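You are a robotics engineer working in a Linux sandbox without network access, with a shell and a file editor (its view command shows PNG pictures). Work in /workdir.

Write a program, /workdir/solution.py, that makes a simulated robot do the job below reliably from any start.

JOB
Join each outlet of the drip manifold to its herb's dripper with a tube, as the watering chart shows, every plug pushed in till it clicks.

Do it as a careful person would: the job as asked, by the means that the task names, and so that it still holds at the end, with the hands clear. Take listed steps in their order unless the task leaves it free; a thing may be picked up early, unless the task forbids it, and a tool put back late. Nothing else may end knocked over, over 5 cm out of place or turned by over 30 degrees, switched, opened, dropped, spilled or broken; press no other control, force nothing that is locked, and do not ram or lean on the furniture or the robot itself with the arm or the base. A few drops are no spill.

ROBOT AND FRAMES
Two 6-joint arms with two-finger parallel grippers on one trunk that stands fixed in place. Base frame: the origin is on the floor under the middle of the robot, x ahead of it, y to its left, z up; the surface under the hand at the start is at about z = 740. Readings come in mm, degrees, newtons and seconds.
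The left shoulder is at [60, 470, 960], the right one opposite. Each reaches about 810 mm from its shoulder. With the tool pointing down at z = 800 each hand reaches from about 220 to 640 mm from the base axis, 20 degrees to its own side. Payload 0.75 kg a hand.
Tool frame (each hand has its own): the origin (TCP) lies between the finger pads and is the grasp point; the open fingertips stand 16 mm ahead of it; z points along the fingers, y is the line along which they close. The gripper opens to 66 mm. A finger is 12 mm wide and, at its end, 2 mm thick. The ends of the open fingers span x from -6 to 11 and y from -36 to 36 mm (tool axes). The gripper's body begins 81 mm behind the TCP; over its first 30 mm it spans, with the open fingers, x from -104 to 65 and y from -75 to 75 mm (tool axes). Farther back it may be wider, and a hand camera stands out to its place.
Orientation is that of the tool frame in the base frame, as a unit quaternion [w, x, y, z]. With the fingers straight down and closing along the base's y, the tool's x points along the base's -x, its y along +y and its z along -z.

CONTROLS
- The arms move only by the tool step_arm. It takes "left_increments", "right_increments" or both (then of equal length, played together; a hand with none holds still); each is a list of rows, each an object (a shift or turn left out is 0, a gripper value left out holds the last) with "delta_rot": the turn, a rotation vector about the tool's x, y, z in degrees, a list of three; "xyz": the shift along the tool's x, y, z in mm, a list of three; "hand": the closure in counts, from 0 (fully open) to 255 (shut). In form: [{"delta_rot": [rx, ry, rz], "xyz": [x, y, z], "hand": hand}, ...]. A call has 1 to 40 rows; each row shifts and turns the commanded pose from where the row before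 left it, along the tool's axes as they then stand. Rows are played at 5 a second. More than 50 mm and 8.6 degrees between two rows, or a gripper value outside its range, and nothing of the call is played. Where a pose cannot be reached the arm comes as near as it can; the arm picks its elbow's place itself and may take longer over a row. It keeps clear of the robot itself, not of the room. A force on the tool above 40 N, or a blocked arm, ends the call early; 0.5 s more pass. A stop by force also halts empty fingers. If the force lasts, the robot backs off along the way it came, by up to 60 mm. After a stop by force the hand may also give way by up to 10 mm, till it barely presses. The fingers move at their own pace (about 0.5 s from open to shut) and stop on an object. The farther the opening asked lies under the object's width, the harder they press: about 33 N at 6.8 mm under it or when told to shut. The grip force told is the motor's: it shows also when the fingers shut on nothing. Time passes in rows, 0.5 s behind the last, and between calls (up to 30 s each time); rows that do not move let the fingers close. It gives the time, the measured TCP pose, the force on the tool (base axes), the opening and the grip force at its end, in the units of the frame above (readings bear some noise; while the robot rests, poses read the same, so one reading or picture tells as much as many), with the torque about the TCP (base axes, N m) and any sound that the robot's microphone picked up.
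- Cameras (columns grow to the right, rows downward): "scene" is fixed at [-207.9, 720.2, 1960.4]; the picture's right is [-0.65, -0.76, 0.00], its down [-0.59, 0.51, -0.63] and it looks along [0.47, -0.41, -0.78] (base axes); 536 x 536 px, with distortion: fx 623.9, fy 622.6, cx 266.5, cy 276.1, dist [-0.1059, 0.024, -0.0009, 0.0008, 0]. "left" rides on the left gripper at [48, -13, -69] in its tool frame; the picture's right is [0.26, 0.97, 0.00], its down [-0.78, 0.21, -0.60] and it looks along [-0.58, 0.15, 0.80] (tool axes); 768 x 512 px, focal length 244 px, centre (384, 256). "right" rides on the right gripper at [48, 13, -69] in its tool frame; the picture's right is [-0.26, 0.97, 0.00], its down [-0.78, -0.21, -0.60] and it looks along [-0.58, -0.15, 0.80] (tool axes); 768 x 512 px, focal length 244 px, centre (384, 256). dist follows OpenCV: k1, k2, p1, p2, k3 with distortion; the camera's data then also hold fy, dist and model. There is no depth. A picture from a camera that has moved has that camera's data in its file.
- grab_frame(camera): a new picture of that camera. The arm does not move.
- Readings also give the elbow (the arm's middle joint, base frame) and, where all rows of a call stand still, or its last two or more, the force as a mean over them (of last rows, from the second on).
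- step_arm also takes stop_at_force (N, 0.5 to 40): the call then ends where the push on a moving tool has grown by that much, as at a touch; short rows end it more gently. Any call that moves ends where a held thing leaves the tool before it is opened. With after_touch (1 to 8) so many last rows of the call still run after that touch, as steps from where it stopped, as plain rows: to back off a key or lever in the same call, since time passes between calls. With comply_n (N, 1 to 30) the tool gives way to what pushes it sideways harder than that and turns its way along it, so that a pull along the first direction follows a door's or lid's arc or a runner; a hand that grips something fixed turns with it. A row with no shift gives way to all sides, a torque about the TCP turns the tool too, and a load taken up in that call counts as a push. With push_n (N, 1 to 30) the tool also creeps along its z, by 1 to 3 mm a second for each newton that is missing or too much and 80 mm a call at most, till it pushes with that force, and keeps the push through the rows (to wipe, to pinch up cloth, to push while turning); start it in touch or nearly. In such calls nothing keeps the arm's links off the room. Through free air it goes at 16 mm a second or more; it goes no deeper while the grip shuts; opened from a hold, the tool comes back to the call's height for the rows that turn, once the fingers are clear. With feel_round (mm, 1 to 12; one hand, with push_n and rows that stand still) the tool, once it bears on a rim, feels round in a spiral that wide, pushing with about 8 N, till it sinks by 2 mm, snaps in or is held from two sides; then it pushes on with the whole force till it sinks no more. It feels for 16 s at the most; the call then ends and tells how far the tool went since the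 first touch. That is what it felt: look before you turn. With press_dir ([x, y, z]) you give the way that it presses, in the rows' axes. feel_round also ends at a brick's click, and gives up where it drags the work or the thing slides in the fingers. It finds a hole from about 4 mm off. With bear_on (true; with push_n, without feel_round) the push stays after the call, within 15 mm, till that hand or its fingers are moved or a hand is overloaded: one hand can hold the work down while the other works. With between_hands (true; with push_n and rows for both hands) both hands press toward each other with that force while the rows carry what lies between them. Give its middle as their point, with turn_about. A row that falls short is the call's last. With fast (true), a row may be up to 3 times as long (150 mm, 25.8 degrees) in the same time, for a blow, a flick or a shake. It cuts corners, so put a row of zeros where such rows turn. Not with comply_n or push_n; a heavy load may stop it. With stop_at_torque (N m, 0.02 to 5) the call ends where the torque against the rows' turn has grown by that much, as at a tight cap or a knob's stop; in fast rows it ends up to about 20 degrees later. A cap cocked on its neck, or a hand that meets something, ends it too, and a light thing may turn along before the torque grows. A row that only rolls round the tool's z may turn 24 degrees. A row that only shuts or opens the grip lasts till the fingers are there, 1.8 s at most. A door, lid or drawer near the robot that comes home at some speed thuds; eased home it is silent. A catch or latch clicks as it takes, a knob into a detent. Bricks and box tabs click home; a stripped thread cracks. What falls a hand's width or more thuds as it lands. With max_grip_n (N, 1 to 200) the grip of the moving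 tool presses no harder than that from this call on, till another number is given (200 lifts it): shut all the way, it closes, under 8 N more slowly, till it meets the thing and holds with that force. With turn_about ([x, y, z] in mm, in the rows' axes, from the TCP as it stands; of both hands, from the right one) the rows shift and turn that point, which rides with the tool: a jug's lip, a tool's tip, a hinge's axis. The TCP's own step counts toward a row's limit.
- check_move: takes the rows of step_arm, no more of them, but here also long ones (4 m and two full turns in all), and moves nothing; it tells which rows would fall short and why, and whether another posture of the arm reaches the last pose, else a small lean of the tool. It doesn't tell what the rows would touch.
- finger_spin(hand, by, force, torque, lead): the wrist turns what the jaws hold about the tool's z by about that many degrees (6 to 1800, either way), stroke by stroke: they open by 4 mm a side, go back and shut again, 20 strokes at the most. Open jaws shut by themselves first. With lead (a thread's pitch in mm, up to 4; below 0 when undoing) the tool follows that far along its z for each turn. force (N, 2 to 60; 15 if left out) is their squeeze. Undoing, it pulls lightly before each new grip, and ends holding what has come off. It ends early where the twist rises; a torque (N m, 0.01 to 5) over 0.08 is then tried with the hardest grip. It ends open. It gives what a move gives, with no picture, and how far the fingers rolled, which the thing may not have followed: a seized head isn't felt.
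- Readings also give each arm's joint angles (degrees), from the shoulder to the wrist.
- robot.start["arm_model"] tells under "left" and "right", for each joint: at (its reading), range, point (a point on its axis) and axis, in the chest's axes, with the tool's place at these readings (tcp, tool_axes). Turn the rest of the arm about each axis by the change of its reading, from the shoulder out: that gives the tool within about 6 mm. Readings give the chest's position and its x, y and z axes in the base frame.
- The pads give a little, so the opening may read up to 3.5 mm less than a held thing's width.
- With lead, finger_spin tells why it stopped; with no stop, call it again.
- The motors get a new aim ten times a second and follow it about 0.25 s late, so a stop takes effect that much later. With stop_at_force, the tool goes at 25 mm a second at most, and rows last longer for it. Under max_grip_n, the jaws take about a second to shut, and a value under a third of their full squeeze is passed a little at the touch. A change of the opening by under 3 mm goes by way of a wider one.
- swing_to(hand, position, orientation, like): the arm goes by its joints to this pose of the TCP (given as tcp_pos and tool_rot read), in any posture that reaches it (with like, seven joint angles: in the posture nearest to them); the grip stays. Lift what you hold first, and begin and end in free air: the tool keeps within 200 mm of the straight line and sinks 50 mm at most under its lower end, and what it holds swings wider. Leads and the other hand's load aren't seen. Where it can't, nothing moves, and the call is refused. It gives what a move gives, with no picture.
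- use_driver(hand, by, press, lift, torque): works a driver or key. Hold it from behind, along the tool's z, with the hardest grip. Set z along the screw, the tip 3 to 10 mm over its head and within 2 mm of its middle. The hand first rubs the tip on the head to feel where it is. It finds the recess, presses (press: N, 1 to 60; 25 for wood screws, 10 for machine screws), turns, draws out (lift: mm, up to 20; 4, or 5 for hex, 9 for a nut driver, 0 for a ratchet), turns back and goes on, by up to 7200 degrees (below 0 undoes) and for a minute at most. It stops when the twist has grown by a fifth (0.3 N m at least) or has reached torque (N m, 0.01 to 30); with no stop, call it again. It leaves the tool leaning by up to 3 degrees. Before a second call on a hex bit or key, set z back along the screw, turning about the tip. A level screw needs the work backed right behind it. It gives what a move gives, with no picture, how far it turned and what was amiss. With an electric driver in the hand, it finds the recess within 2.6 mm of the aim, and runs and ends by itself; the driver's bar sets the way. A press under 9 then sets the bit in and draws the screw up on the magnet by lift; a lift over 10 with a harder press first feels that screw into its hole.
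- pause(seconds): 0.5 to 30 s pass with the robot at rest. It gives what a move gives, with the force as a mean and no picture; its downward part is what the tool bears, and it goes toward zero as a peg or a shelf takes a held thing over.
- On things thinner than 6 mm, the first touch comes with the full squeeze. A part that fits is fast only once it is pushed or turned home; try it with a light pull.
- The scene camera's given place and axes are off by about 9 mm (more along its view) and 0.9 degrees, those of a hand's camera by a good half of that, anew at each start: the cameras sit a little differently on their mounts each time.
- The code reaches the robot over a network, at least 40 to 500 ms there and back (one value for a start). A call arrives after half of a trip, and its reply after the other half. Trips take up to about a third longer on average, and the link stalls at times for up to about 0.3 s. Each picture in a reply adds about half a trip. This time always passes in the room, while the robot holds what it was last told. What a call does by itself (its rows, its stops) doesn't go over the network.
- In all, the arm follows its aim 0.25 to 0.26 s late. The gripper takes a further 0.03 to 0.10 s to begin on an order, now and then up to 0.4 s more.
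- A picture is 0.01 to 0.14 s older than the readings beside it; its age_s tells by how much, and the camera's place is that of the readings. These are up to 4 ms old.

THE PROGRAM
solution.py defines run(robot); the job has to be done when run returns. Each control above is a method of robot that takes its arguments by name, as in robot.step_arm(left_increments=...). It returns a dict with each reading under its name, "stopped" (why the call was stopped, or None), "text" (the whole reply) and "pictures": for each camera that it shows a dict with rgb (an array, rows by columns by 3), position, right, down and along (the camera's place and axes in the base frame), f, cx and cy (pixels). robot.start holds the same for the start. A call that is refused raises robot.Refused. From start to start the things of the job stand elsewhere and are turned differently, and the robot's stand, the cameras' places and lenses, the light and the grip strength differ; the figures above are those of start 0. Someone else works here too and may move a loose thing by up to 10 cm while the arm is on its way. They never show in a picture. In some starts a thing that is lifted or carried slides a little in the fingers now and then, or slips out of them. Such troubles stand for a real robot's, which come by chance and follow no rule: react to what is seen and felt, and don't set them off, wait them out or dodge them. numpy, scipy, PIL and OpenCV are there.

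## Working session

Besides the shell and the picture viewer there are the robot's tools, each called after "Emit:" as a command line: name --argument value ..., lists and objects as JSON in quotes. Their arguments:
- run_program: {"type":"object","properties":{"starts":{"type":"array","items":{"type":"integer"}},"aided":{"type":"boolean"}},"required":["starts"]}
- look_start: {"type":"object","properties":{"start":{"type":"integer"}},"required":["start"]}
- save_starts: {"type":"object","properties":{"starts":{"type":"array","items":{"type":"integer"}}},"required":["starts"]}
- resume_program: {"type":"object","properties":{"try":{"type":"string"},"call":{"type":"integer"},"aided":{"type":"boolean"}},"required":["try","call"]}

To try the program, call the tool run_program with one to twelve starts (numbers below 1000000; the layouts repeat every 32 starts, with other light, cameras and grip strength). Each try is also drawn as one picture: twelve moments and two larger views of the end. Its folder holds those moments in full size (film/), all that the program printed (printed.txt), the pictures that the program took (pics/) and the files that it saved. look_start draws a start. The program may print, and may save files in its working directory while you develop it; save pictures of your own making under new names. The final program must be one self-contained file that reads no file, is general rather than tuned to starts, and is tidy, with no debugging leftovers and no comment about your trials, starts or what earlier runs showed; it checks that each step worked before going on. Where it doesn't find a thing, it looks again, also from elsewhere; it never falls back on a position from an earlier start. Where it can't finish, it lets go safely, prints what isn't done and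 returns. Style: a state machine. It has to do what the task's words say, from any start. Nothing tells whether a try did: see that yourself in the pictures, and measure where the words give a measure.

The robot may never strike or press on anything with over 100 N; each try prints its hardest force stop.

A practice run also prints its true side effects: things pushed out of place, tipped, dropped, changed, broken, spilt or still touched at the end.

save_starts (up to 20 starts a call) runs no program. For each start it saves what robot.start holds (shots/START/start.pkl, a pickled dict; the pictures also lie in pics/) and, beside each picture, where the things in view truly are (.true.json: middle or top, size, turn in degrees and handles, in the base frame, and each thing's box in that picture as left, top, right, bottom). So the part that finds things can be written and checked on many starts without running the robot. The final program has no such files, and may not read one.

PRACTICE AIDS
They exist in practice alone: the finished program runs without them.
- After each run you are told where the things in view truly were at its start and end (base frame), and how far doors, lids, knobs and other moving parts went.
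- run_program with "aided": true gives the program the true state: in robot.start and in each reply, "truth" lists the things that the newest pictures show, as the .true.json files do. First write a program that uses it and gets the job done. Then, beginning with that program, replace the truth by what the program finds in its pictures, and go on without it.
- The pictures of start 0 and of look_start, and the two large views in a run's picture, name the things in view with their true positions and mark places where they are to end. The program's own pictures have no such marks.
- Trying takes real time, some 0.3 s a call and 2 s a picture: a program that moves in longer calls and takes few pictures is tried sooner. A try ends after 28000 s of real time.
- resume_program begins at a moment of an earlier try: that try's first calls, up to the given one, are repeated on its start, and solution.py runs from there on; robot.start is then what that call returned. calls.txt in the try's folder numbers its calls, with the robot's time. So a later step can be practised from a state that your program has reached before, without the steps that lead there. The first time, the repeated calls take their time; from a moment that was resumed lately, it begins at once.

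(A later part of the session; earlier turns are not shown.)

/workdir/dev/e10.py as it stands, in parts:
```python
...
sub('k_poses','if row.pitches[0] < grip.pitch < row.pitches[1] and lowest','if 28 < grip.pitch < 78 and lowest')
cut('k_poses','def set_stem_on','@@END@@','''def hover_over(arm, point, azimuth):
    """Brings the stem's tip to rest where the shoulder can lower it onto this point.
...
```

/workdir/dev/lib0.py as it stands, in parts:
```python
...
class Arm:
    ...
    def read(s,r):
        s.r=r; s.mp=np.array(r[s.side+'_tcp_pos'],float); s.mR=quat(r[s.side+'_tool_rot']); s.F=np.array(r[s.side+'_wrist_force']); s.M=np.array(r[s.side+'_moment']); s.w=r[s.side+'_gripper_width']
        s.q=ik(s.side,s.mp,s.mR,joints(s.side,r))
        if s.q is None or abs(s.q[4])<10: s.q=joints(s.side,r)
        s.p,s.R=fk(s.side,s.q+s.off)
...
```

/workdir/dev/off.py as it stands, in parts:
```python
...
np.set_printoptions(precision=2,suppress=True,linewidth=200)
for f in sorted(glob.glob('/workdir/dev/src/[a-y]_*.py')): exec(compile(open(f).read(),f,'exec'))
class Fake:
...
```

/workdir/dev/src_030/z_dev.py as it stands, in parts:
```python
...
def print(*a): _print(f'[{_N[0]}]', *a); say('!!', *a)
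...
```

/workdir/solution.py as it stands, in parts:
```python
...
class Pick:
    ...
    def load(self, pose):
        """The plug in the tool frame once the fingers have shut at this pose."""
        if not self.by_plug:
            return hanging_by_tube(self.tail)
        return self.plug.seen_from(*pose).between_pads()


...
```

```bash
cd /workdir/dev/src; cat m_job.py
```

```text
# --------------------------------------------------------------------------------------- job

MOST_SETBACKS, MOST_REPEATS, MOST_CHECKS = 20, 3, 3
SOCKET_LOOKS = ((0, 0, 0), (-60, 0, 25), (10, 25, 20), (10, -25, 20))
PLUG_LOOKS = ((0, 0, 35), (0, 45, 65), (0, -45, 85), (-30, 0, -15))
HANGINGS = ((75, 0), (60, -20), (90, 15), (45, -35))


class State(Enum):
    SURVEY = auto()
    CHOOSE = auto()
    FETCH = auto()
    PRESENT = auto()
    TAKE = auto()
    SWAP = auto()
    CARRY = auto()
    INSERT = auto()
    LOCATE = auto()
    RECOVER = auto()
    LET_GO = auto()
    CHECK = auto()
    DONE = auto()


class Job:
    """The state machine. Each state's method does its step, checks it and gives the next state.

    links gives the dripper of each outlet, and outlet is the one that is being worked on.
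    The right hand plugs the drippers from number split on, the left hand all other sockets.
    setbacks counts what has gone wrong with it, repeats what has since the last step ahead.
    """

    def __init__(self, robot):
        self.robot = robot
        self.arms = self.left, self.right = Arm(robot, "left"), Arm(robot, "right")
        self.left.partner, self.right.partner = self.right, self.left
        self.rows = self.outlets, self.drippers = outlet_row(), dripper_row()
        self.links, self.chart_stand, self.split = {}, None, 3
        self.outlet, self.hanging = None, None
        self.setbacks = self.repeats = self.checks = 0
        self.abandoned, self.failed_picks = set(), []

    def run(self, state=State.SURVEY):
        while state is not State.DONE:
            state = self.advance(state)
        self.report()

    def advance(self, state):
        try:
            return getattr(self, state.name.lower())()
        except (Setback, self.robot.Refused) as setback:
            print(f"{state.name}: {setback}")
            self.setbacks += 1
            self.repeats += 1
            if self.setbacks > MOST_SETBACKS + 3:
                return State.DONE
            if self.setbacks >= MOST_SETBACKS or isinstance(setback, Tangle):
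                return State.LET_GO
            return State.LOCATE if isinstance(setback, Moved) and self.repeats > 1 else State.RECOVER

    def report(self):
        if not self.links:
            print("Not done: the chart and the sockets were not made out, so no tube is plugged in.")
        for outlet, dripper in sorted(self.links.items()):
            if outlet not in self.outlets.taken or dripper not in self.drippers.taken:
                print(f"Not done: outlet {outlet + 1} is not joined to its dripper.")

    # ---- where the work on the present tube stands

    @property
    def open_ends(self):
        """Hand, row and number for each of the tube's sockets that is still to be plugged, in order."""
        dripper = self.links[self.outlet]
        ends = ((self.right if dripper >= self.split else self.left, self.drippers, dripper),
                (self.left, self.outlets, self.outlet))
        return [(arm, row, number) for arm, row, number in ends if number not in row.taken]

    @property
    def half_done(self):
        return len(self.open_ends) == 1

    @property
    def inserter(self):
        return self.open_ends[0][0]

    @property
    def loaded(self):
        return [arm for arm in self.arms if arm.holds]

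    def socket_for(self, arm):
        """The next socket that this hand plugs; None if it only has to hold the tube."""
        return next(((row, number) for owner, row, number in self.open_ends if owner is arm), None)

    def suits(self, arm, load, by_plug):
        """Whether the hand can do its share with this hold."""
        if self.socket_for(arm) is None:
            return not by_plug and load.middle[0] - PAD_MIDDLE < LONGEST_GOOD_TAIL
        return by_plug and approach(arm, load, *self.socket_for(arm)) is not None

    def is_ready(self, arm):
        return arm.holds and self.suits(arm, arm.load, arm.by_plug)

    def inserting_azimuth(self):
        arm, row, number = self.open_ends[0]
        if not self.is_ready(arm):
            raise Setback(f"the plug does not get to its {row.name} as it sits in the {arm.side} hand")
        return approach(arm, arm.load, row, number)

    def next_step(self):
        """The step that follows from what is plugged in and what the hands hold."""
        if not self.links:
            return State.SURVEY
        if self.outlet is None or not self.open_ends:
            return State.CHOOSE
        if not self.loaded:
            return State.FETCH
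        if self.half_done:
            return State.CARRY if self.is_ready(self.inserter) else State.PRESENT
        if len(self.loaded) == 1:
            return State.PRESENT
        return State.CARRY if all(map(self.is_ready, self.arms)) else State.SWAP

    def is_seated(self, picture, plug):
        """Whether a plug that was found in this picture is one of those that sit in their sockets."""
        sight = plug.middle - picture.position
        seats = [row.sockets()[n] + SEAT_HEIGHT * UP - picture.position for row in self.rows for n in row.taken]
        return any(angle_between(sight, seat) < 3.5 and norm(sight) > 0.6 * norm(seat) for seat in seats)

    def require_hold(self, *arms):
        for arm in arms:
            if not arm.holds:
                raise Setback(f"the {'plug' if arm.by_plug else 'tube'} has slipped from the {arm.side} hand")

    # ---- the states, each with its helpers

    def survey(self):
        """Calibrates the hands on the sockets, and reads the chart and the labels."""
        shift = variant(VIEW_SHIFTS, self.setbacks)
        pictures, labels = {arm: [] for arm in self.arms}, []
        for arm in self.arms:
            arm.offsets, arm.tool_shift = np.zeros(6), np.zeros(3)
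        play({arm: [{"hand": 0}] for arm in self.arms})
        for index in range(2):
            travel({arm: view_pose(TABLE_VIEWS[arm.side][index], shift) for arm in self.arms})
            for arm in self.arms:
                pictures[arm].append(arm.look())
        for arm in (self.right, self.left):
            calibrate_colours(arm, pictures[arm])
            for view in ROW_VIEWS[arm.side]:
                arm.move(arm.eased(*view_pose(view, shift)))
                pictures[arm].append(arm.look())
            arm.move(arm.eased(*view_pose(LABEL_VIEWS[arm.side], shift)))
            labels.append(arm.look())
            if arm is self.right:
                arm.move(arm.eased(*view_pose(CHART_VIEW, shift)))
                chart = arm.look()
            park(arm)
            calibrate_mount(arm, pictures[arm] + labels[-1:])
        calibrate_joints(self.arms, *self.rows, pictures[self.right] + pictures[self.left])
        for picture in labels + [chart]:
            picture.place()
        self.chart_stand = find_chart(chart)
        self.links = match_labels(chart_words(chart, self.chart_stand), labels, self.drippers)
        self.split = max((3, 4, 2, 5, 1), key=self.drippers_in_reach)
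        return State.CHOOSE

    def drippers_in_reach(self, split):
        """In how many ways the hands get at their drippers when these are shared out like this."""
        return sum(approach(self.right if number >= split else self.left, plug_grip(pitch), self.drippers, number)
                   is not None for number in range(6) for pitch in (50, 60))

    def choose(self):
        """Picks the next link. Each hand works outward from the middle, so no tube is in its way."""
        outlet_of = {dripper: outlet for outlet, dripper in self.links.items()}
        for dripper in (*range(self.split, 6), *reversed(range(self.split))):
            self.outlet = outlet_of[dripper]
            if self.open_ends and self.outlet not in self.abandoned:
                self.setbacks = self.repeats = 0
                return self.next_step()
        self.outlet = None
        return State.CHECK if self.checks < MOST_CHECKS else State.DONE

    def drawback(self, arm, pick):
        """What speaks against a pick beyond its own cost: extra steps, failures there, the wrong tube."""
        suited = self.suits(arm, pick.load(pick.pose(0)), pick.by_plug)
        failures = sum(norm(pick.point - point) < 20 for point in self.failed_picks)
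        if not self.half_done:
            return 2 * (not suited) + 2.5 * failures + max(pick.point[0] - 400, 0) / 400
        away = norm(pick.plug.middle[:2] - self.drippers.sockets()[self.links[self.outlet], :2])
        if away > 330 or pick.by_plug != (arm is self.inserter):
            return np.inf
        return 3 * (not suited) + 2.5 * failures + abs(pick.plug.middle[1] - self.outlets.middle[1]) / 25

    def best_pick(self, picture, earlier=None, reach=np.inf):
        """The best way to grip a loose tube in the picture, or None; it keeps close to an earlier one."""
        obstacles = Obstacles(self.rows, self.chart_stand)
        picks = [pick for plug in plugs_on_table(picture, earlier and earlier.plug.middle, reach)
                 if obstacles.clearance(plug.middle[None]) > 3 and not self.is_seated(picture, plug)
                 for pick in ways_to_pick(picture, plug)]
        for pick in picks:
            pick.cost += self.drawback(picture.arm, pick)
            if earlier:
                pick.cost += norm(pick.point - earlier.point) / 20 + norm(turn_of(pick.axes.T @ earlier.axes)) / 20
        return next((pick for pick in sorted(picks, key=lambda pick: pick.cost)
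                     if pick.cost < np.inf and can_pick(picture.arm, pick, obstacles)), None)

    def search(self):
        """The hand that has found a loose tube, and its way to grip it. It grows less choosy with each look."""
        helper = self.inserter.partner
        places = [(helper, TABLE_VIEWS), (helper, MIDDLE_VIEWS), (self.inserter, TABLE_VIEWS), (self.inserter, MIDDLE_VIEWS)]
        if self.half_done:
            places = [(self.inserter, MIDDLE_VIEWS), (helper, MIDDLE_VIEWS)]
        found = []
        for looks, (arm, view) in enumerate((arm, view) for arm, views in places for view in views[arm.side]):
            park(arm.partner)
            arm.open_to(FULL_OPENING)
            arm.move(arm.eased(*view_pose(view, variant(VIEW_SHIFTS, self.repeats))))
            pick = self.best_pick(arm.look())
            found = sorted(found + [(arm, pick)] * bool(pick), key=lambda entry: entry[1].cost)
            if found and found[0][1].cost < 1 + 3 * min(looks, 1) + looks:
                break
        if not found:
            raise Setback("no tube is found that can be gripped")
        return found[0]

    def fetch(self):
        """A hand grips a tube, by a plug or a little behind it, and lifts it."""
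        arm, pick = self.search()
        park(arm.partner)
        for gap, reach in ((90, 60), (30, 12)):
            if gap > 50 or pick.tail < LONGEST_GOOD_TAIL:
                arm.move(arm.eased(*pick.viewing_pose(gap)))
                picture = arm.look()
                closer = self.best_pick(picture, pick, reach)
                if closer is None and is_gone(picture, pick.plug):
                    raise Setback("the tube is not where it was")
                pick = closer or pick
        self.failed_picks.append(pick.point)
        shut_on(arm, pick)
        if not arm.holds:
            raise Setback("the fingers have not shut on one tube")
        lift = [pick.pose(40), arm.eased(*shifted(pick.pose(0), [-20, 0, 150 if self.half_done else 200]))]
        if not self.half_done:
            lift.append(inward_pose(arm, (330, pick.point[1], 1170), 25, 10 if pick.by_plug else 30))
        arm.move(*lift, step=30)
        self.require_hold(arm)
        self.failed_picks.pop()
        self.repeats = 0
        if pick.by_plug:
            arm.load = plug_in_hand(arm.look(), arm.load)
        return self.next_step()

    def present(self):
        """The hand that has the tube holds the next plug where the other hand can take over.

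        That is the plug at the far end, or the near one once the far one is plugged in.
        """
        giver = self.loaded[0]
        if self.half_done:
            outlet, dripper = self.outlets.sockets()[self.outlet], self.drippers.sockets()[self.links[self.outlet]]
            place = np.array([outlet[0] - 80, min(0.65 * dripper[1] + 0.35 * outlet[1], 190), 905])
            pitch = min(giver.load.pitch, TUBE_PITCH) - variant((0, 12, -8, 20), self.repeats)
            pose = first_with_room(giver, (upright(giver.load, place + [0, giver.sign * aside, 0], azimuth, pitch)
                                           for aside in (0, 30, 60) for azimuth in -giver.sign * FACING_AZIMUTHS))
            giver.move(giver.eased(*shifted(pose, 90 * UP)), pose, step=25)
            self.hanging = Plug(giver.load.carried_by(*pose).middle, -UP)
        else:
            azimuth, change = variant(HANGINGS, self.repeats)
            pitch, drop = (20, 250) if giver.by_plug else (np.interp(giver.load.middle[0], (70, 110), (40, 20)), 220)
            pose = inward_pose(giver, (325, 65 * giver.sign, 1195), azimuth, pitch + change)
            giver.move(pose, step=30)
            self.hanging = Plug(pose[0] + 66 * heading(-giver.sign * azimuth) - drop * UP, -UP)
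        self.require_hold(giver)
        return State.TAKE

    def hanging_plug(self, arm, azimuths):
        """The presented plug as the free hand finds it; the one right under the other hand is not meant."""
        giver = arm.partner
        top = np.inf if self.half_done else giver.position[2] - max(100, 0.8 * giver.load.middle[0] + 30)
        for shift in PLUG_LOOKS:
            arm.move(pose_facing(arm, self.hanging.middle + about_z(azimuths[0]) @ shift, azimuths, 110))
            self.require_hold(giver)
            picture = arm.look()
            plugs = [plug for plug in plugs_in_air(picture, self.hanging, 70 if self.half_done else 140)
                     if 860 < plug.middle[2] < top and not self.is_seated(picture, plug)]
            sights = [plug.middle - picture.position for plug in plugs if plug.quality > 0.6]
            if not self.half_done and any(angle_between(*pair) > 6 for pair in combinations(sights, 2)):
                raise Tangle("two tubes hang from the hand")
            if plugs:
                return plugs[0] if self.half_done else still_plug(arm, plugs[0], 70)
        raise Setback("no hanging plug is found")

    def take(self):
        """The free hand grips the presented plug, which it has seen from two sides, or the tube above it."""
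        giver = self.loaded[0]
        arm = giver.partner
        azimuths = -arm.sign * FACING_AZIMUTHS
        if self.half_done and giver.by_plug:
            take_tube(arm, giver.load.carried_by(*giver.pose), azimuths)
        else:
            sides = -arm.sign * np.array([70, 80, 90] if self.half_done else [120, 110, 130, 100])
            arm.open_to(FULL_OPENING)
            plug = self.hanging_plug(arm, sides)
            arm.move(pose_facing(arm, plug.middle, sides, 60), step=25)
            side_view = sight_plug(arm, Plug(plug.middle, unit(2 * plug.axis - UP)), 60)
            if self.socket_for(arm):
                grips = [grip for grip in map(plug_grip, GRIP_PITCHES) if self.suits(arm, grip, True)]
                take_plug(arm, side_view, grips, azimuths)
            else:
                arm.move(pose_facing(arm, side_view[1].middle, azimuths, 40), step=25)
                take_tube(arm, merged([side_view, sight_plug(arm, side_view[1], 30)]), azimuths)
        if not self.is_ready(arm):
            arm.load = None
            raise Setback("the plug sits badly between the fingers")
        if self.half_done:
            giver.open_to(36)
            park(giver)
        else:
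            arm.move(arm.eased(*shifted(arm.pose, [0, 60 * arm.sign, 0])), step=25)
        self.repeats = 0
        return self.next_step()

    def way_to_socket(self):
        """Places from the front of the table to near the next socket, round the tubes that are plugged in."""
        arm, row, number = self.open_ends[0]
        top, front = row.sockets()[number], self.outlets.middle[0] - 75
        if row is self.outlets:
            return [np.array([front, top[1], 905]), top + 90 * UP - 30 * heading(row.azimuth + 90)]
        near = top + 75 * UP - 45 * heading(row.azimuth + 90 - arm.sign * row.slants[0])
        taken = [each.sockets()[n][1] for each in self.rows for n in each.taken]
        aside = arm.sign * max(arm.sign * y + 60 for y in taken + [top[1] - 20 * arm.sign])
        return [np.array([front, aside, 950]), np.array([near[0], aside, 925]), near]

    def lead_through(self, places, azimuth, pitch):
        """The inserter takes its plug through these places; a hand that holds the other end comes along."""
        arm, escort, legs = self.inserter, self.inserter.partner, []
        for place in places:
            pose = arm.eased(*upright(arm.load, place, azimuth, pitch))
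            legs.append({arm: pose, escort: escort_pose(escort, pose)} if escort.holds else {arm: pose})
        if escort.holds and escort.position[2] < arm.position[2]:
            legs.insert(0, side_by_side(arm, escort))
        travel(*legs, step=25)

    def draw_back(self):
        """Takes a plug that is on its way to a dripper back to the front of the table."""
        if not self.half_done and self.inserter.position[0] > self.outlets.middle[0] - 20:
            self.lead_through(self.way_to_socket()[::-1], azimuth_of(self.inserter.axes[:, 2]), 45)

    def swap(self):
        """A hand whose hold does not suit lets go, so that its end hangs from the other hand."""
        self.draw_back()
        other, keeper = sorted(self.arms, key=lambda arm: (self.is_ready(arm), arm is not self.inserter))
        travel(side_by_side(keeper, other), side_by_side(other, keeper), step=25)
        self.require_hold(keeper)
        other.open_to(TAKING_OPENING)
        park(other)
        return State.PRESENT

    def carry(self):
        """The plug is brought to where the camera has a good view of its socket."""
        arm, row, _ = self.open_ends[0]
        azimuth, way = self.inserting_azimuth(), self.way_to_socket()
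        if self.half_done:
            park(arm.partner)
        if norm((arm.position - way[-1])[:2]) < 80 and arm.position[2] < way[-1][2] + 50:
            way = way[-1:]
        way[-1] = way[-1] + about_z(azimuth) @ variant(SOCKET_LOOKS, self.repeats)
        carriers = self.loaded
        self.lead_through(way, azimuth, 38 if row is self.outlets else min(arm.load.pitch, 55))
        self.require_hold(*carriers)
        return State.INSERT

    def insert(self):
        """The hand pushes its plug into the socket till it clicks, and lets go."""
        arm, row, number = self.open_ends[0]
        pictures, top = [arm.look()], row.sockets()[number]
        arm.load = plug_in_hand(pictures[0], arm.load)
        if row is self.outlets:
            follow_row(pictures, row, [block_fit(pictures[0])])
            if norm(row.sockets()[number] - top) > 25:
                raise Setback("the manifold has been moved")
        top, azimuth = row.sockets()[number], self.inserting_azimuth()
        arm.move(arm.eased(*pose_over(arm, top - 10 * heading(azimuth), azimuth, 28, min(arm.load.pitch, 55))), step=15)
        pictures.append(arm.look())
        self.require_hold(arm)
        arm.load = plug_in_hand(pictures[-1], arm.load)
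        azimuth = self.inserting_azimuth()
        push_home(arm, socket_top(pictures, row, top, 10), azimuth)
        row.taken.add(number)
        self.repeats = 0
        arm.open_to(row.finger_room)
        clear = shifted(arm.pose, 12 * UP - 40 * heading(azimuth))
        arm.move(arm.eased(*clear), step=10)
        arm.move(arm.eased(*shifted(clear, 40 * UP - 60 * heading(azimuth))))
        return self.next_step()

    def locate(self):
        """The hand looks from two places before the manifold where the row of sockets has got to."""
        arm, row, _ = self.open_ends[0]
        self.draw_back()
        pictures = []
        for aside in (30, -30):
            place = np.array([self.outlets.middle[0] - 70, row.middle[1] + arm.sign * aside, row.height + 130])
            self.lead_through([place], -arm.sign * 15, 22)
            pictures.append(arm.look())
        follow_row(pictures, row, [block_fit(picture) for picture in pictures if row is self.outlets])
        return State.RECOVER

    def park_empty_hands(self):
        for arm in self.arms:
            if not arm.holds:
                arm.open_to(max(arm.opening, 27))
                park(arm)

    def recover(self):
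        """Hands without a hold get out of the way. A step that keeps failing is begun with a new grip."""
        self.left.rest(1)
        self.park_empty_hands()
        state = self.next_step()
        if self.repeats <= MOST_REPEATS:
            return state
        self.repeats = 0
        if state is State.CARRY:
            return State.PRESENT if self.half_done else State.SWAP
        return State.LET_GO

    def lay_down(self, arm):
        """Lays a free tube out on the hand's own side, or the end of a plugged one before the manifold."""
        if self.half_done:
            x, y = self.outlets.middle[0] - 100, self.outlets.middle[1] + 40 * arm.sign
            way = [((x, y, 940), 60, 20), ((x, y, 815), 80, 0)]
        else:
            y = self.drippers.middle[1] + 320 * arm.sign
            way = [((330, y, 1150), 25, 30), ((520, y, 980), 15, 25), ((335, y, 805), 15, 0)]
        arm.move(*(inward_pose(arm, *stop) for stop in way), step=25)

    def let_go(self):
        """Lays down what the hands hold, to begin this tube anew or to leave it undone."""
        try:
            self.park_empty_hands()
            if len(self.loaded) == 2:
                self.swap()
            for arm in self.loaded:
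                self.lay_down(arm)
        finally:
            for arm in self.loaded:
                arm.open_to(30)
        self.park_empty_hands()
        if self.setbacks >= MOST_SETBACKS:
            if self.outlet is None:
                return State.DONE
            self.abandoned.add(self.outlet)
            self.outlet = None
        return self.next_step()

    def check(self):
        """Looks whether a socket has come free again, and leaves the hands clear."""
        self.checks += 1
        x, y = self.outlets.middle
        pictures = []
        for arm in self.arms:
            park(arm.partner)
            arm.open_to(FULL_OPENING)
            arm.move(inward_pose(arm, (x - 115, y + 70 * arm.sign, 950), 20, 30))
            pictures.append(arm.look())
        park(self.right)
        freed = [(row, number) for row in self.rows for picture in pictures
                 for number, _ in sightings(picture, row, 5)
                 if number in row.taken and not any(sits_in(each, row.sockets()[number]) for each in pictures)]
        for row, number in freed:
            row.taken.discard(number)
        return State.CHOOSE if freed else State.DONE


def run(robot):
    Job(robot).run()
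```

```bash
cd /workdir/dev/; cat src/z_dev.py; cat sim.py; cat t19.py
```

```text
# ---- development wrapper (not part of the final program)
import pickle, traceback, sys, time as _time
np.set_printoptions(precision=1, suppress=True, linewidth=200)
RESUME = None
STOP_CALL, STOP_SETBACKS = 800, 7
_OUT = open('out.txt', 'w'); _LOG = []; _N = [0, 0, 0.0]; _T0 = _time.time()
def say(*a): _OUT.write(' '.join(map(str, a)) + '\n'); _OUT.flush()
_print = print
def print(*a): _print(f'[{_N[0]}]', *a); say('!!', *a)
class _Proxy:
    def __init__(s, r): s.r, s.start, s.Refused, s.truth = r, r.start, r.Refused, None
    def __getattr__(s, n):
        f = getattr(s.r, n)
        def g(**k):
            r = f(**k); _N[0] += 1
            if n == 'grab_frame':
                _N[1] += 1; s.truth = r.get('truth')
            else:
                _N[2] = r['time']; t = f'{_N[0]} t={r["time"]:.0f}'
                for side in ('left', 'right'):
                    if side + '_increments' in k:
                        t += f" {side[0]}{len(k[side + '_increments'])} {np.array(r[side + '_tcp_pos']).round().astype(int)} F={np.array(r[side + '_wrist_force']).round().astype(int)} w={r[side + '_gripper_width']}"
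                extra = [l for l in r['text'].split('\n') if not l.startswith(('time', 'left_', 'right_', 'chest', 'left joints', 'right joints'))]
                say(t, *extra)
                if r.get('heard') and 'snap' not in str(r['heard']): _print(f"[{_N[0]}] heard", r.get('heard'))
            return r
        return g
def _plain(v):
    if isinstance(v, Plug): return ('Plug', v.__dict__)
    return v
def _rich(v):
    return Plug(**v[1]) if isinstance(v, tuple) and v and isinstance(v[0], str) else v
def _state(job):
    d = {k: v for k, v in job.__dict__.items() if k not in ('robot', 'advance', 'left', 'right', 'arms', 'rows', 'outlets', 'drippers')}
    return dict(job={k: _plain(v) for k, v in d.items()}, arms={a.side: {k: _plain(v) for k, v in a.__dict__.items() if k not in ('robot', 'partner')} for a in job.arms},
                rows=[(r.middle, r.azimuth, set(r.taken)) for r in job.rows])
def _restore(job, d):
    for k, v in d['job'].items(): setattr(job, k, _rich(v))
    for a in job.arms: a.__dict__.update({k: _rich(v) for k, v in d['arms'][a.side].items()})
    for r, v in zip(job.rows, d['rows']): r.middle, r.azimuth, r.taken = v
def _spy(name, fmt, owner=None):
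    f = getattr(owner, name) if owner else globals()[name]
    def g(*a, **k):
        r = f(*a, **k)
        try: say('   ', name, fmt(r, *a, **k))
        except Exception as e: say('    spy failed', name, repr(e))
        return r
    if owner: setattr(owner, name, g)
    else: globals()[name] = g
_pl = lambda p: f'{p.middle} {np.round(p.axis * 100).astype(int)} q={p.quality:.2f}'
_spy('plugs_in_air', lambda r, *a: '; '.join(map(_pl, r)) + ' exp ' + _pl(a[1]))
_spy('merged', lambda r, *a: _pl(r))
_spy('plug_in_hand', lambda r, *a: ' exp '.join(f'{r.middle} pitch {r.pitch:.0f} q={r.quality:.2f}' for r in (r, a[1])))
_TOP = []
_spy('socket_top', lambda r, *a: _TOP.insert(0, r) or f'{r} moved {r - a[2]}')
_spy('follow_row', lambda r, *a: f'{a[1].middle} {a[1].azimuth:.1f}')
_spy('plugs_on_table', lambda r, *a: '; '.join(map(_pl, r)))
_spy('best_pick', lambda r, *a: f'{_pl(r.plug)} -> {r.point} tail {r.tail} open {r.opening} cost {r.cost:.1f} z {np.round(r.axes[:, 2] * 100)}' if r else 'none', Job)
_spy('calibrate_joints', lambda r, *a: ' '.join(str(x.offsets) for x in a[0]) + ' ' + ' '.join(f'{x.middle} {x.azimuth:.0f}' for x in a[1:3]))
_spy('adjust', lambda r, *a: f'n={len(r)} med={np.median(r):.2f} p80={np.percentile(r, 80):.2f}')
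_spy('match_labels', lambda r, *a: r)
_spy('settle', lambda r, *a, **k: a[0].position - a[1], Arm)
def _tip(a): return (a.load.carried_by(*a.pose).along(STEM_TIP) - _TOP[0]) @ about_z(azimuth_of(a.axes[:, 2]))
_spy('sightings', lambda r, *a: f'{a[1].name} {[n for n, _ in r]}')
_spy('sits_in', lambda r, *a: f'{a[1]} {r}')
def run(robot):
    rb = _Proxy(robot); job = Job(rb); state = State.SURVEY; states = {}
    look = Arm.look
    def look2(s):
        p = look(s); say(f'{_N[0]} PIC {_N[1] - 1} {s.side}', *[(*map(int, t['centre']), t['tilt']) for t in rb.truth or [] if t['name'] == 'tube plug' and t['centre'][2] > 845])
        _LOG.append(dict(call=_N[0], side=s.side, joints=p.joints, opening=p.opening, focal=p.focal, centre=p.centre, truth=rb.truth)); return p
    Arm.look = look2
    real_play = play
    def play2(rows, **k):
        a = next(iter(rows))
        if 'push_n' not in k and not (len(rows[a]) == 14 and 'delta_rot' not in rows[a][0]): return real_play(rows, **k)
        t0 = _tip(a); r = real_play(rows, **k)
        say('    PUSH', a.side[0], 'd' if _TOP[0][2] > 805 else 'o', k.get('push_n', 'hard'), 'NOTSTOPPED' * ('push_n' in k and not r['stopped']), 'snap' if 'snap' in str(r.get('heard')) else '----', 'before', t0, 'after', _tip(a), a.load.middle, round(a.load.pitch), 'az', round(azimuth_of(a.axes[:, 2]))); return r
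    globals()['play'] = play2
    if RESUME:
        name, d = pickle.load(open(f'/workdir/runs/{RESUME[0]}/log.pkl', 'rb'))[1][RESUME[1]]
        _restore(job, d); state = State[name]; _N[0] = RESUME[1]
    advance = job.advance
    def advance2(state):
        if _N[0] > STOP_CALL or job.setbacks > STOP_SETBACKS: _print('dev stop'); return State.DONE
        states[_N[0]] = (state.name, pickle.loads(pickle.dumps(_state(job))))
        say(f'== {state.name} call {_N[0]} outlet {job.outlet} real {_time.time() - _T0:.0f}'); return advance(state)
    job.advance = advance2
    try:
        job.run(state)
    except Exception:
        say(traceback.format_exc()); _print(traceback.format_exc()[-600:])
    states[10 ** 6] = ('DONE', _state(job))
    _print('taken', sorted(job.outlets.taken), sorted(job.drippers.taken), f'calls {_N[0]} pics {_N[1]} t {_N[2]:.0f} real {_time.time() - _T0:.0f}')
    pickle.dump((_LOG, states), open('log.pkl', 'wb'))
# kinematic dry run
exec(open('off.py').read())
import json,collections,traceback
np.set_printoptions(precision=0,suppress=True)
DEAD_BAND=np.zeros(6)
ROWS=[]
for s in [f'023_start{s}' for s in (0,1,2,3,5,6,7,8,9,10,11,12)]+[f'029_start{s}' for s in range(13,21)]:
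    st=pickle.load(open(f'/workdir/runs/{s}/log.pkl','rb'))[1]; d=next(st[k][1] for k in sorted(st) if st[k][0]=='FETCH'); ROWS.append((d['rows'],d['job']['chart_stand'],s))
START=pickle.load(open('/workdir/shots/0/start.pkl','rb'))
class RB:
    start=START
    class Refused(Exception): pass
class Pic:
    def __init__(s,a): s.arm=a; s.position=a.position+a.axes@a.mount[0]
    def project(s,p): return np.asarray(p)[...,:2]*100
Arm.look=lambda s:Pic(s)
Arm.rest=lambda s,t:None
W=collections.defaultdict(list); G={}
def note(kind,val,info): W[kind,G['state']].append((val,G['seed'],info))
def play(rows,**o):
    job=G['job']; G['calls']+=1
    poses={a:[a.forward(a.joints)] for a in rows}
    for a,rr in rows.items():
        for r in rr:
            if 'hand' in r:
                a.opening=66*(1-r['hand']/255) if r['hand']<255 else G['thick']
            if 'delta_rot' in r:
                p,x=poses[a][-1]; poses[a].append((p+x@r['xyz'],x@turn(r['delta_rot'])))
                assert norm(r['xyz'])<50 and norm(r['delta_rot'])<8.6,(r,G['state'])
    n=max(map(len,poses.values())); ob=Obstacles(job.rows,job.chart_stand)
    for i in range(1,n):
        P={a:(poses[a][min(i,len(poses[a])-1)] if a in poses else a.pose) for a in job.arms}
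        pts={a:hand_points(P[a],a.opening) for a in P}
        if norm(P[job.left][0]-P[job.right][0])<350: d=cdist(*pts.values()); d[len(HAND_BODY):,len(HAND_BODY):]+=13; note('gap',d.min(),(P[job.left][0],P[job.right][0]))
        for a in poses:
            j=a.solution(*P[a])
            note('bend',-1 if j is None else j[4],(a.side,P[a][0]))
            if P[a][0][2]<960:
                body=pts[a][:len(HAND_BODY)]
                note('obst',ob.clearance(body),(a.side,P[a][0])); note('table',body[:,2].min()-740,(a.side,P[a][0]))
                if G['state'] not in('INSERT',): note('fing',ob.clearance(pts[a][len(HAND_BODY):]),(a.side,P[a][0]))
    if n>1:
        for a in rows: a.joints=a.aim.copy()
    if 'push_n' in o: next(iter(rows)).clicked=G['rng'].random()>G['fail']
    return {'stopped':None}
def plugs_on_table(pic,around=None,reach=np.inf):
    a=pic.arm
    return [p for t in G['tubes'] for p in t if (norm(p.middle-around)<reach if around is not None else norm((p.middle-pic.position)[:2])<260)]
def trace_tube(pic,plug):
    pts=plug.middle-TAILS[:,None]*plug.axis; pts[TAILS>=20,2]=743
    room=np.full(len(TAILS),23.)
    if plug.crowded: room[TAILS<plug.crowded]=0
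    return pts,np.tile(-plug.axis,(len(TAILS),1)),room
is_gone=lambda *a:False
plug_in_hand=lambda p,e:e
follow_row=block_fit=lambda *a:None
def socket_top(p,r,e,t):
    if G['rng'].random()<G['fail']: raise Moved('moved')
    return e
sightings=lambda *a:[]
_shut=shut_on
def shut_on(arm,pick):
    G['thick']=12.5 if pick.by_plug else 3.3; _shut(arm,pick); G['tubes']=[t for t in G['tubes'] if not any(p is pick.plug for p in t)]; G['last']=pick
    G['picks'].append(f"{arm.side[0]}{pick.tail:.0f}/{arm.load.pitch:.0f}")
_tp,_tt=take_plug,take_tube
def take_plug(*a): G['thick']=12.5; _tp(*a)
def take_tube(*a): G['thick']=3.3; _tt(*a)
plugs_in_air=lambda p,e,r:[G['hang']]
_present=Job.present
def present(s):
    r=_present(s); g=G['rng']; lean=np.radians(min(abs(g.normal(0,18)),45)); h=heading(g.uniform(0,360))
    off=g.normal(0,1,3)*([6,6,3] if s.half_done else [12,12,24]); 
    G['hang']=Plug(s.hanging.middle+off,np.sin(lean)*h-np.cos(lean)*UP); return r
Job.present=present
_lay=Job.lay_down
def lay_down(s,arm):
    _lay(s,arm); G['tubes'].append([mk(arm.position*[1,1,0]+[0,0,747],-heading(azimuth_of(arm.axes[:,2])))])
Job.lay_down=lay_down
def mk(m,ax):
    p=Plug(np.array(m,float),ax); p.crowded=G['rng'].choice([0,20,90],p=G['crowd']); return p
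def tubes(s):
    out={}
    for d in pickle.load(open(f'/workdir/runs/{s}/log.pkl','rb'))[0][:13]:
        for t in d['truth']:
            if t['name']=='drip tube': c=np.array(t['centre']); cur=out.setdefault(next((k for k in out if norm(c-k)<6),tuple(c)),[])
            elif t['name']=='tube plug' and all(norm(p.middle-t['centre'])>6 for p in cur):
                ax=heading(t['yaw']+90); ax*=np.sign((np.array(t['centre'])-c)@ax); cur.append(mk(t['centre'][:2]+[747],ax))
    for k,t in out.items():
        if not t and os.environ.get('V'): _p(s,'no plugs',np.array(k),len(out))
    return [t for t in out.values() if t]+[[mk([330,-330,747],heading(180))] for t in out.values() if not t]
def one(seed,fail=0,crowd=(1,0,0),verbose=False):
    g=np.random.default_rng(seed); job=Job(RB()); rows,stand,s=ROWS[seed%20]
    G.update(job=job,seed=seed,rng=g,fail=fail,crowd=crowd,calls=0,picks=[]); G['tubes']=tubes(s)
    for r,v in zip(job.rows,rows): r.middle,r.azimuth=v[0].copy(),v[1]
    if seed>=20: job.outlets.middle+=g.uniform(-1,1,2)*[10,15]; job.outlets.azimuth+=g.uniform(-4,4)
    job.chart_stand=stand; job.links={1:0,3:1,0:2,5:3,2:4,4:5}
    for a in job.arms: a.aim=a.joints=a.solution(*inward_pose(a,(340,50+300*a.sign,1030),15,15))
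    job.split=max((3,4,2,5,1),key=job.drippers_in_reach); st=State.CHOOSE; seq=f'{job.split}/{job.drippers_in_reach(job.split)}'
    while st is not State.DONE:
        G['state']=st.name; seq+={'CHOOSE':' ','CHECK':'k','SWAP':'S','RECOVER':'!','LET_GO':'L','LOCATE':'?'}.get(st.name,st.name[0].lower()); st=job.advance(st)
    _p(seed,G['calls'],seq,G['picks'],'OK' if len(job.outlets.taken)==6 else ('FAIL',[[(p.middle,p.axis*100) for p in t] for t in G['tubes']],job.drippers.middle))
_p=print; MSG=collections.Counter()
def print(t): MSG[re.sub(r'\[.*','',t)]+=1
import re
_fw=first_with_room
def first_with_room(arm,poses,partner_pose=None):
    poses=list(poses)
    try: return _fw(arm,poses,partner_pose)
    except Setback:
        if os.environ.get('V'):
            _p(G['seed'],G['state'],arm.side,'partner',arm.partner.position,round(azimuth_of(arm.partner.axes[:,2])))
            for p in poses: _p('   ',p[0],round(azimuth_of(p[1][:,2])),round(angle_between(p[1][:,2],-UP)),arm.solution(*p),round(cdist(hand_points(p,arm.opening),hand_points(partner_pose or arm.partner.pose,arm.partner.opening)).min()))
        raise
_wt=way_to_take
def way_to_take(arm,plug,grips,azs):
    try: return _wt(arm,plug,grips,azs)
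    except Setback:
        if os.environ.get('V'):
            _p(G['seed'],'way',arm.side,plug.middle,plug.axis*100,'partner',arm.partner.position,round(azimuth_of(arm.partner.axes[:,2])),len(grips))
            for az in azs:
                p=taking_pose(plug,-5,grips[0],az,0.7); _p('   ',az,arm.solution(*p),round(cdist(hand_points(p,44),hand_points(arm.partner.pose,arm.partner.opening)).min()))
        raise
def summary():
    for k in sorted(W):
        v=sorted(W[k],key=lambda e:e[0]); lim=dict(gap=16,bend=12,obst=8,table=10,fing=8)[k[0]]
        if v[0][0]<lim: _p(k,len({e[1] for e in v if e[0]<lim}),'seeds; worst',round(v[0][0]),v[0][1:])
    for m,c in MSG.most_common(): _p(c,m)
if __name__=='__main__':
    a,b=int(sys.argv[1]),int(sys.argv[2]); fail=float(sys.argv[3]); crowd=eval(sys.argv[4])
    for seed in range(a,b): one(seed,fail,crowd)
    summary()
exec(open('off.py').read())
import json
L=[]
for s in [f'023_start{s}' for s in (0,1,2,3,5,6,7,8,9,10,11,12)]+[f'029_start{s}' for s in range(13,21)]+['030_start21','030_start22']:
    st=pickle.load(open(f'/workdir/runs/{s}/log.pkl','rb'))[1]; d=next(st[k][1] for k in sorted(st) if st[k][0]=='FETCH'); L.append((d['rows'],s))
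j=Job(Fake(pickle.load(open('/workdir/shots/0/start.pkl','rb'))))
j.drippers.pitches=(25,85); j.outlets.pitches=(25,85); j.drippers.slants=(60,65,55,70,75,50,45,80)
for rows,s in L:
    for r,v in zip(j.rows,rows): r.middle,r.azimuth,r.taken=v
    out=[]
    for n in range(6):
        a=j.right if n>=3 else j.left; t=''
        for p in (57,62,66,70,74,78):
            az=approach(a,plug_grip(p),j.drippers,n); t+='--' if az is None else f'{abs(az-j.drippers.azimuth-90):.0f}'; t+=' '
        out.append(t)
    print(s[9:].ljust(2),'|'.join(out))
```

```bash
cd /workdir/dev; cat > ed.py <<'E'
def _f(f): return '/workdir/dev/src/'+f+('' if f.endswith('.py') else '.py')
def sub(f,a,b):
    f=_f(f); s=open(f).read(); assert s.count(a)==1,(f,a,s.count(a)); open(f,'w').write(s.replace(a,b))
def cut(f,a,b,new):
    """replace from the start of a up to the start of b (None: the end)"""
    f=_f(f); s=open(f).read(); assert s.count(a)==1,(f,a,s.count(a)); i=s.index(a); j=len(s) if b is None else s.index(b,i+1); open(f,'w').write(s[:i]+new+s[j:])
E
sed -i "s/'@@END@@'/None/" e10.py; diff -r src src_030 && python e10.py; grep -n "reaches(\|pitches\b\|FACING\|set_stem_on" src/*.py; cat off.py
```

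```text
src/g_tubes.py:144:            cost, pitches, rolls = max(20 - free, 0) / 3, (-25, -28, -20, -15, 0, 15, 30), (0, -12, 12)
src/g_tubes.py:148:            pitches, rolls, opening = (0, 12, -15, 24, 36), (0, -10, 10, -20, 20), np.clip(free + 4, 13, 24)
src/g_tubes.py:151:        for pitch, roll in product(pitches, rolls):
src/g_tubes.py:154:                              cost + abs(pitch - pitches[0]) / 25 + abs(roll) / 8 + 4 * (1 - plug.quality)))
# offline harness
import pickle,glob,os,sys,time,numpy as np
np.set_printoptions(precision=2,suppress=True,linewidth=200)
for f in sorted(glob.glob('/workdir/dev/src/[a-y]_*.py')): exec(compile(open(f).read(),f,'exec'))
class Fake:
    def __init__(s,start): s.start=start
    def grab_frame(s,camera): return {'pictures':{camera:s.pic}}
def survey(s,run='018'):
    rb=Fake(pickle.load(open(f'/workdir/shots/{s}/start.pkl','rb'))); A={k:Arm(rb,k) for k in('left','right')}; P=[]
    first={k:Picture(A[k],rb.start['pictures'][k]) for k in A}
    for d in pickle.load(open(f'/workdir/runs/{run}_start{s}/d.pkl','rb')):
        a=A[d['side']]; a.take_readings(d['reading']); rb.pic=d['pic']; p=a.look(); p.truth=d['truth']; P.append(p)
    calibrate_mount(A['left'],[first['left'],P[0],P[1]]); calibrate_mount(A['right'],[first['right'],P[6],P[7]])
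    for k,ii in (('left',(0,1)),('right',(6,7))):
        calibrate_colours(A[k],[P[i] for i in ii])
        for i,p in enumerate(P):
            if p.arm is A[k] and i not in ii: p.rgb*=A[k].colour_gains
    for p in P: p.place()
    return A,P
def show(ims,n,sc=1,name='m'):
    ims=[np.clip(i,0,255).astype(np.uint8) for i in ims]; ims=[cv2.cvtColor(i,cv2.COLOR_GRAY2BGR) if i.ndim==2 else i[...,::-1] for i in ims]
    h=max(i.shape[0] for i in ims); w=max(i.shape[1] for i in ims); ims=[cv2.copyMakeBorder(np.ascontiguousarray(i),0,h-i.shape[0]+2,0,w-i.shape[1]+2,0) for i in ims]
    while len(ims)%n: ims.append(ims[0]*0)
    m=np.vstack([np.hstack(ims[i:i+n]) for i in range(0,len(ims),n)])
    cv2.imwrite(f'/workdir/dev/{name}.png',cv2.resize(m,None,fx=sc,fy=sc,interpolation=cv2.INTER_AREA if sc<1 else cv2.INTER_CUBIC))
def calibrated(s,run='018',idx=(9,2,3,5,8,10,0,1,6,7)):
    A,P=survey(s,run); arms=list(A.values()); V=[P[i] for i in idx]
    O=outlet_row(); Dr=dripper_row()
    m=calibrate_joints(arms,O,Dr,V)
    for p in P: p.place()
    return A,P,O,Dr,m
def cached(s):
    f=f'/workdir/dev/cal{s}.pkl'
    if not os.path.exists(f):
        A,P,O,Dr,m=calibrated(s)
        pickle.dump(({k:(a.offsets,a.tool_shift) for k,a in A.items()},(O.middle,O.azimuth,Dr.middle,Dr.azimuth)),open(f,'wb'))
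    A,P=survey(s); c,r=pickle.load(open(f,'rb'))
    for k in A: A[k].offsets,A[k].tool_shift=c[k]
    for p in P: p.place()
    O=outlet_row(); Dr=dripper_row(); O.middle,O.azimuth,Dr.middle,Dr.azimuth=r
    return A,P,O,Dr
GOOD=(0,2,3,4,5,6,7,10,11)
class Run:
    """pictures of a dev run, with the calibration of its end"""
    def __init__(s,name):
        s.dir=glob.glob(f'/workdir/runs/{name}')[0]; s.log,s.states=pickle.load(open(s.dir+'/log.pkl','rb'))
        s.files=[f for f in sorted(glob.glob(s.dir+'/pics/*.png'),key=lambda f:int(f.split('/')[-1].split('_')[0])) if '/000_' not in f]
        s.files=s.files[len(s.files)-len(s.log):]
        s.job=Job(Fake(pickle.load(open('/workdir/shots/0/start.pkl','rb')))); s.at(10**6)
    def at(s,call):
        d=s.states[max(k for k in s.states if k<=call)][1]; j=s.job
        for k,v in d['job'].items():
            if isinstance(v,tuple) and v and isinstance(v[0],str): v=Plug(**v[1]) if v[0]=='Plug' else State[v[1]]
            if k in ('links','chart_stand','split','outlet','hanging','setbacks','repeats','checks','abandoned','failed_picks'): setattr(j,k,v)
        for a in (j.left,j.right): a.__dict__.update({k:Plug(**v[1]) if isinstance(v,tuple) and isinstance(v[0],str) else v for k,v in d['arms'][a.side].items()})
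        for r,v in zip((j.outlets,j.drippers),d['rows']): r.middle,r.azimuth,r.taken=v
        return j
    def pic(s,i):
        d=s.log[i]; a=getattr(s.job,d['side']); a.joints,a.opening=d['joints'],d['opening']
        p=Picture(a,dict(rgb=cv2.imread(s.files[i])[...,::-1],f=d['focal'],cx=d['centre'][0],cy=d['centre'][1]))
        p.call=d['call']; p.truth=[t for t in d['truth'] or [] if t['name']=='tube plug']; return p
def draw(p,plug,sc=4,h=55):
    o=body_outline(plug,p); c=np.round(o.mean(0)).astype(int); c=np.clip(c,h,p.size-h)
    im=cv2.resize(p.rgb[c[1]-h:c[1]+h,c[0]-h:c[0]+h],None,fx=sc,fy=sc,interpolation=cv2.INTER_CUBIC)
    for q in (o-c+h+.5)*sc-.5: cv2.circle(im,tuple(np.round(q).astype(int).tolist()),1,(0,255,255),-1)
    return im[::-1,::-1]
```

```bash
cd /workdir/dev; python - <<'E'
import pickle
L,S=pickle.load(open('/workdir/runs/030_start0/log.pkl','rb'))
seen=set()
for d in L[:40]:
    for t in d['truth'] or []:
        if t['name'] not in seen: seen.add(t['name']); print(t)
E
cat moved.py; python moved.py 030 | tail -20; grep -n "def unplug" -A32 src/m_job.py; grep -n "getcwd" -r /workdir/dev/*.py /workdir/solution.py | head
```

```text
{'name': 'drip tube', 'centre': [558.0, 322.0, 743.0], 'corners': [[476.0, 274.0, 747.0], [481.0, 272.0, 746.0], [632.0, 343.0, 742.0], [618.0, 367.0, 742.0]], 'top_z': 747.0}
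{'name': 'tube plug', 'centre': [476.0, 317.0, 747.0], 'size': [14.0, 14.0, 42.0], 'yaw': -117.0, 'tilt': 90, 'foot_top_z': [740.0, 754.0]}
import pickle,glob,sys,numpy as np
for f in sorted(glob.glob(f'/workdir/runs/{sys.argv[1]}_start*/log.pkl')):
    L,S=pickle.load(open(f,'rb')); known=[]; name=f.split('/')[-2]
    for i,d in enumerate(L):
        for t in d['truth'] or []:
            if t['name']=='tube plug' and t['centre'][2]<752:
                c=np.array(t['centre']); gap=min([np.linalg.norm(c-k) for k in known],default=0)
                if gap>20 and i>12: print(name,i,d['call'],S[max(k for k in S if k<d['call'])][0],c,round(gap))
                known.append(c)
030_start13 77 254 FETCH [ 383. -275.  751.] 48
030_start13 77 254 FETCH [ 549. -245.  748.] 53
030_start15 93 300 FETCH [ 356. -231.  747.] 56
030_start15 96 309 FETCH [ 426. -208.  747.] 74
030_start15 171 553 FETCH [ 534. -208.  751.] 24
030_start15 172 555 FETCH [ 279. -361.  747.] 81
030_start15 222 750 FETCH [479. 147. 751.] 123
030_start19 65 197 FETCH [578. 407. 750.] 91
030_start19 65 197 FETCH [365. 399. 748.] 24
030_start19 68 208 FETCH [423. 428. 747.] 60
030_start20 68 241 FETCH [ 372. -109.  747.] 25
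030_start20 68 241 FETCH [ 367. -171.  747.] 42
030_start20 108 354 FETCH [ 278. -239.  751.] 112
030_start22 49 182 FETCH [286. 406. 748.] 182
030_start22 49 182 FETCH [368. 498. 748.] 123
408:    def unplug(self):
409-        """The loose end of a half-plugged tube may lie out of reach, so the tube is taken by its other plug."""
410-        arm, row, number = next(end for end in self.ends if end not in self.open_ends)
411-        seated = Plug(row.sockets()[number] + SEAT_HEIGHT * UP, -UP)
412-        grip = plug_grip(variant((59, 53, 65, 47), self.repeats))
413-        azimuth = approach(arm, grip, row, number)
414-        if azimuth is None:
415-            raise Setback(f"the {arm.side} hand does not get at {row.name} {number + 1}")
416-        park(arm.partner)
417-        arm.open_to(row.finger_room)
418-        way = self.way_to_socket(arm, row, number)[:-1] + [seated.middle + rise * UP - back * heading(azimuth)
419-                                                           for rise, back in ((50, 75), (12, 40))]
420-        arm.move(*(arm.eased(*upright(grip, place, azimuth, 45 if place[2] > 850 + 60 else None)) for place in way), step=25)
421-        seen = sight_plug(arm, seated, 25)[1]
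422-        seated.middle[:2] = seen.middle[:2]
423-        arm.settle(*upright(grip, seated.middle, azimuth), tolerance=2, step=10)
424-        expected = seated.seen_from(*arm.pose).between_pads()
425-        arm.open_to(0)
426-        arm.relax()
427-        arm.load, arm.by_plug = replace(expected, quality=0), True
428-        if not (arm.holds and pull_up(arm) and arm.holds):
429-            arm.load = None
430-            raise Setback("the plug does not come out")
431-        row.taken.discard(number)
432-        arm.move(*(arm.eased(*upright(grip, seated.middle + rise * UP - back * heading(azimuth), azimuth, pitch))
433-                   for rise, back, pitch in ((150, 10, 50), (330, 60, 35))), step=20)
434-        self.require_hold(arm)
435-        arm.load = plug_in_hand(arm.look(), arm.load)
436-        self.repeats = 0
437-        return self.next_step()
438-
439-    def park_empty_hands(self):
440-        for arm in self.arms:
```

```bash
cd /workdir/dev; python - <<'E'
import pickle
L,S=pickle.load(open('/workdir/runs/030_start0/log.pkl','rb'))
seen=set()
for d in L:
    for t in d['truth'] or []:
        if t['name'] not in seen: seen.add(t['name']); print(t)
E
ls /workdir/runs/030_start0 /workdir/runs/034*; cat /workdir/runs/030_start0/printed.txt | tail -5; head -c 1500 /workdir/solution.py
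```

```text
{'name': 'drip tube', 'centre': [558.0, 322.0, 743.0], 'corners': [[476.0, 274.0, 747.0], [481.0, 272.0, 746.0], [632.0, 343.0, 742.0], [618.0, 367.0, 742.0]], 'top_z': 747.0}
{'name': 'tube plug', 'centre': [476.0, 317.0, 747.0], 'size': [14.0, 14.0, 42.0], 'yaw': -117.0, 'tilt': 90, 'foot_top_z': [740.0, 754.0]}
/workdir/runs/030_start0:
calls.txt
film
film.png
log.pkl
out.txt
pics
printed.txt
solution.py

/workdir/runs/034_start0:
calls.txt
film
film.png
p.pkl
pics
printed.txt
solution.py

/workdir/runs/034_start17:
calls.txt
film
film.png
p.pkl
pics
printed.txt
solution.py

/workdir/runs/034_start2:
calls.txt
film
film.png
p.pkl
pics
printed.txt
solution.py
[446] Not done: outlet 1 is not joined to its dripper.
[446] Not done: outlet 2 is not joined to its dripper.
[446] Not done: outlet 4 is not joined to its dripper.
[446] Not done: outlet 5 is not joined to its dripper.
taken [2, 5] [3, 4] calls 446 pics 130 t 767 real 1701
"""Joins each outlet of the drip manifold to its herb's dripper, as the chart shows.

The hands share the work on a tube. One picks it up at one end and lets the other plug hang,
where the second hand takes it. That plug goes into the dripper while the other end is held
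up; then the left hand pushes the other plug into the outlet.

Lengths are in mm, angles in degrees, forces in newtons; places are in the base frame.
"""
from dataclasses import dataclass, field, replace
from enum import Enum, auto
from itertools import combinations, product

import cv2
import numpy as np
from scipy.optimize import least_squares, linear_sum_assignment, minimize
from scipy.spatial.distance import cdist
from scipy.spatial.transform import Rotation

TABLE_Z = 740.0
UP = np.array([0.0, 0.0, 1.0])


class Setback(Exception):
    """A step did not have the result that it should have had."""


class Tangle(Setback):
    """A hand has more than one tube."""


class Moved(Setback):
    """A socket is not where it was."""


# ---------------------------------------------------------------------------------- geometry

def unit(vector):
    vector = np.asarray(vector, float)
    return vector / np.linalg.norm(vector, axis=-1, keepdims=True)


def norm(vector):
    return float(np.linalg.norm(vector))


def turn(rotation_vector):
    return cv2.Rodrigues(np.radians(np.asarray(rotation_vector, float)))[0]


def turn_of(matrix):
    return np.degrees(Rotation.from_matrix(matrix).as_rotvec())


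def about_y(an
```

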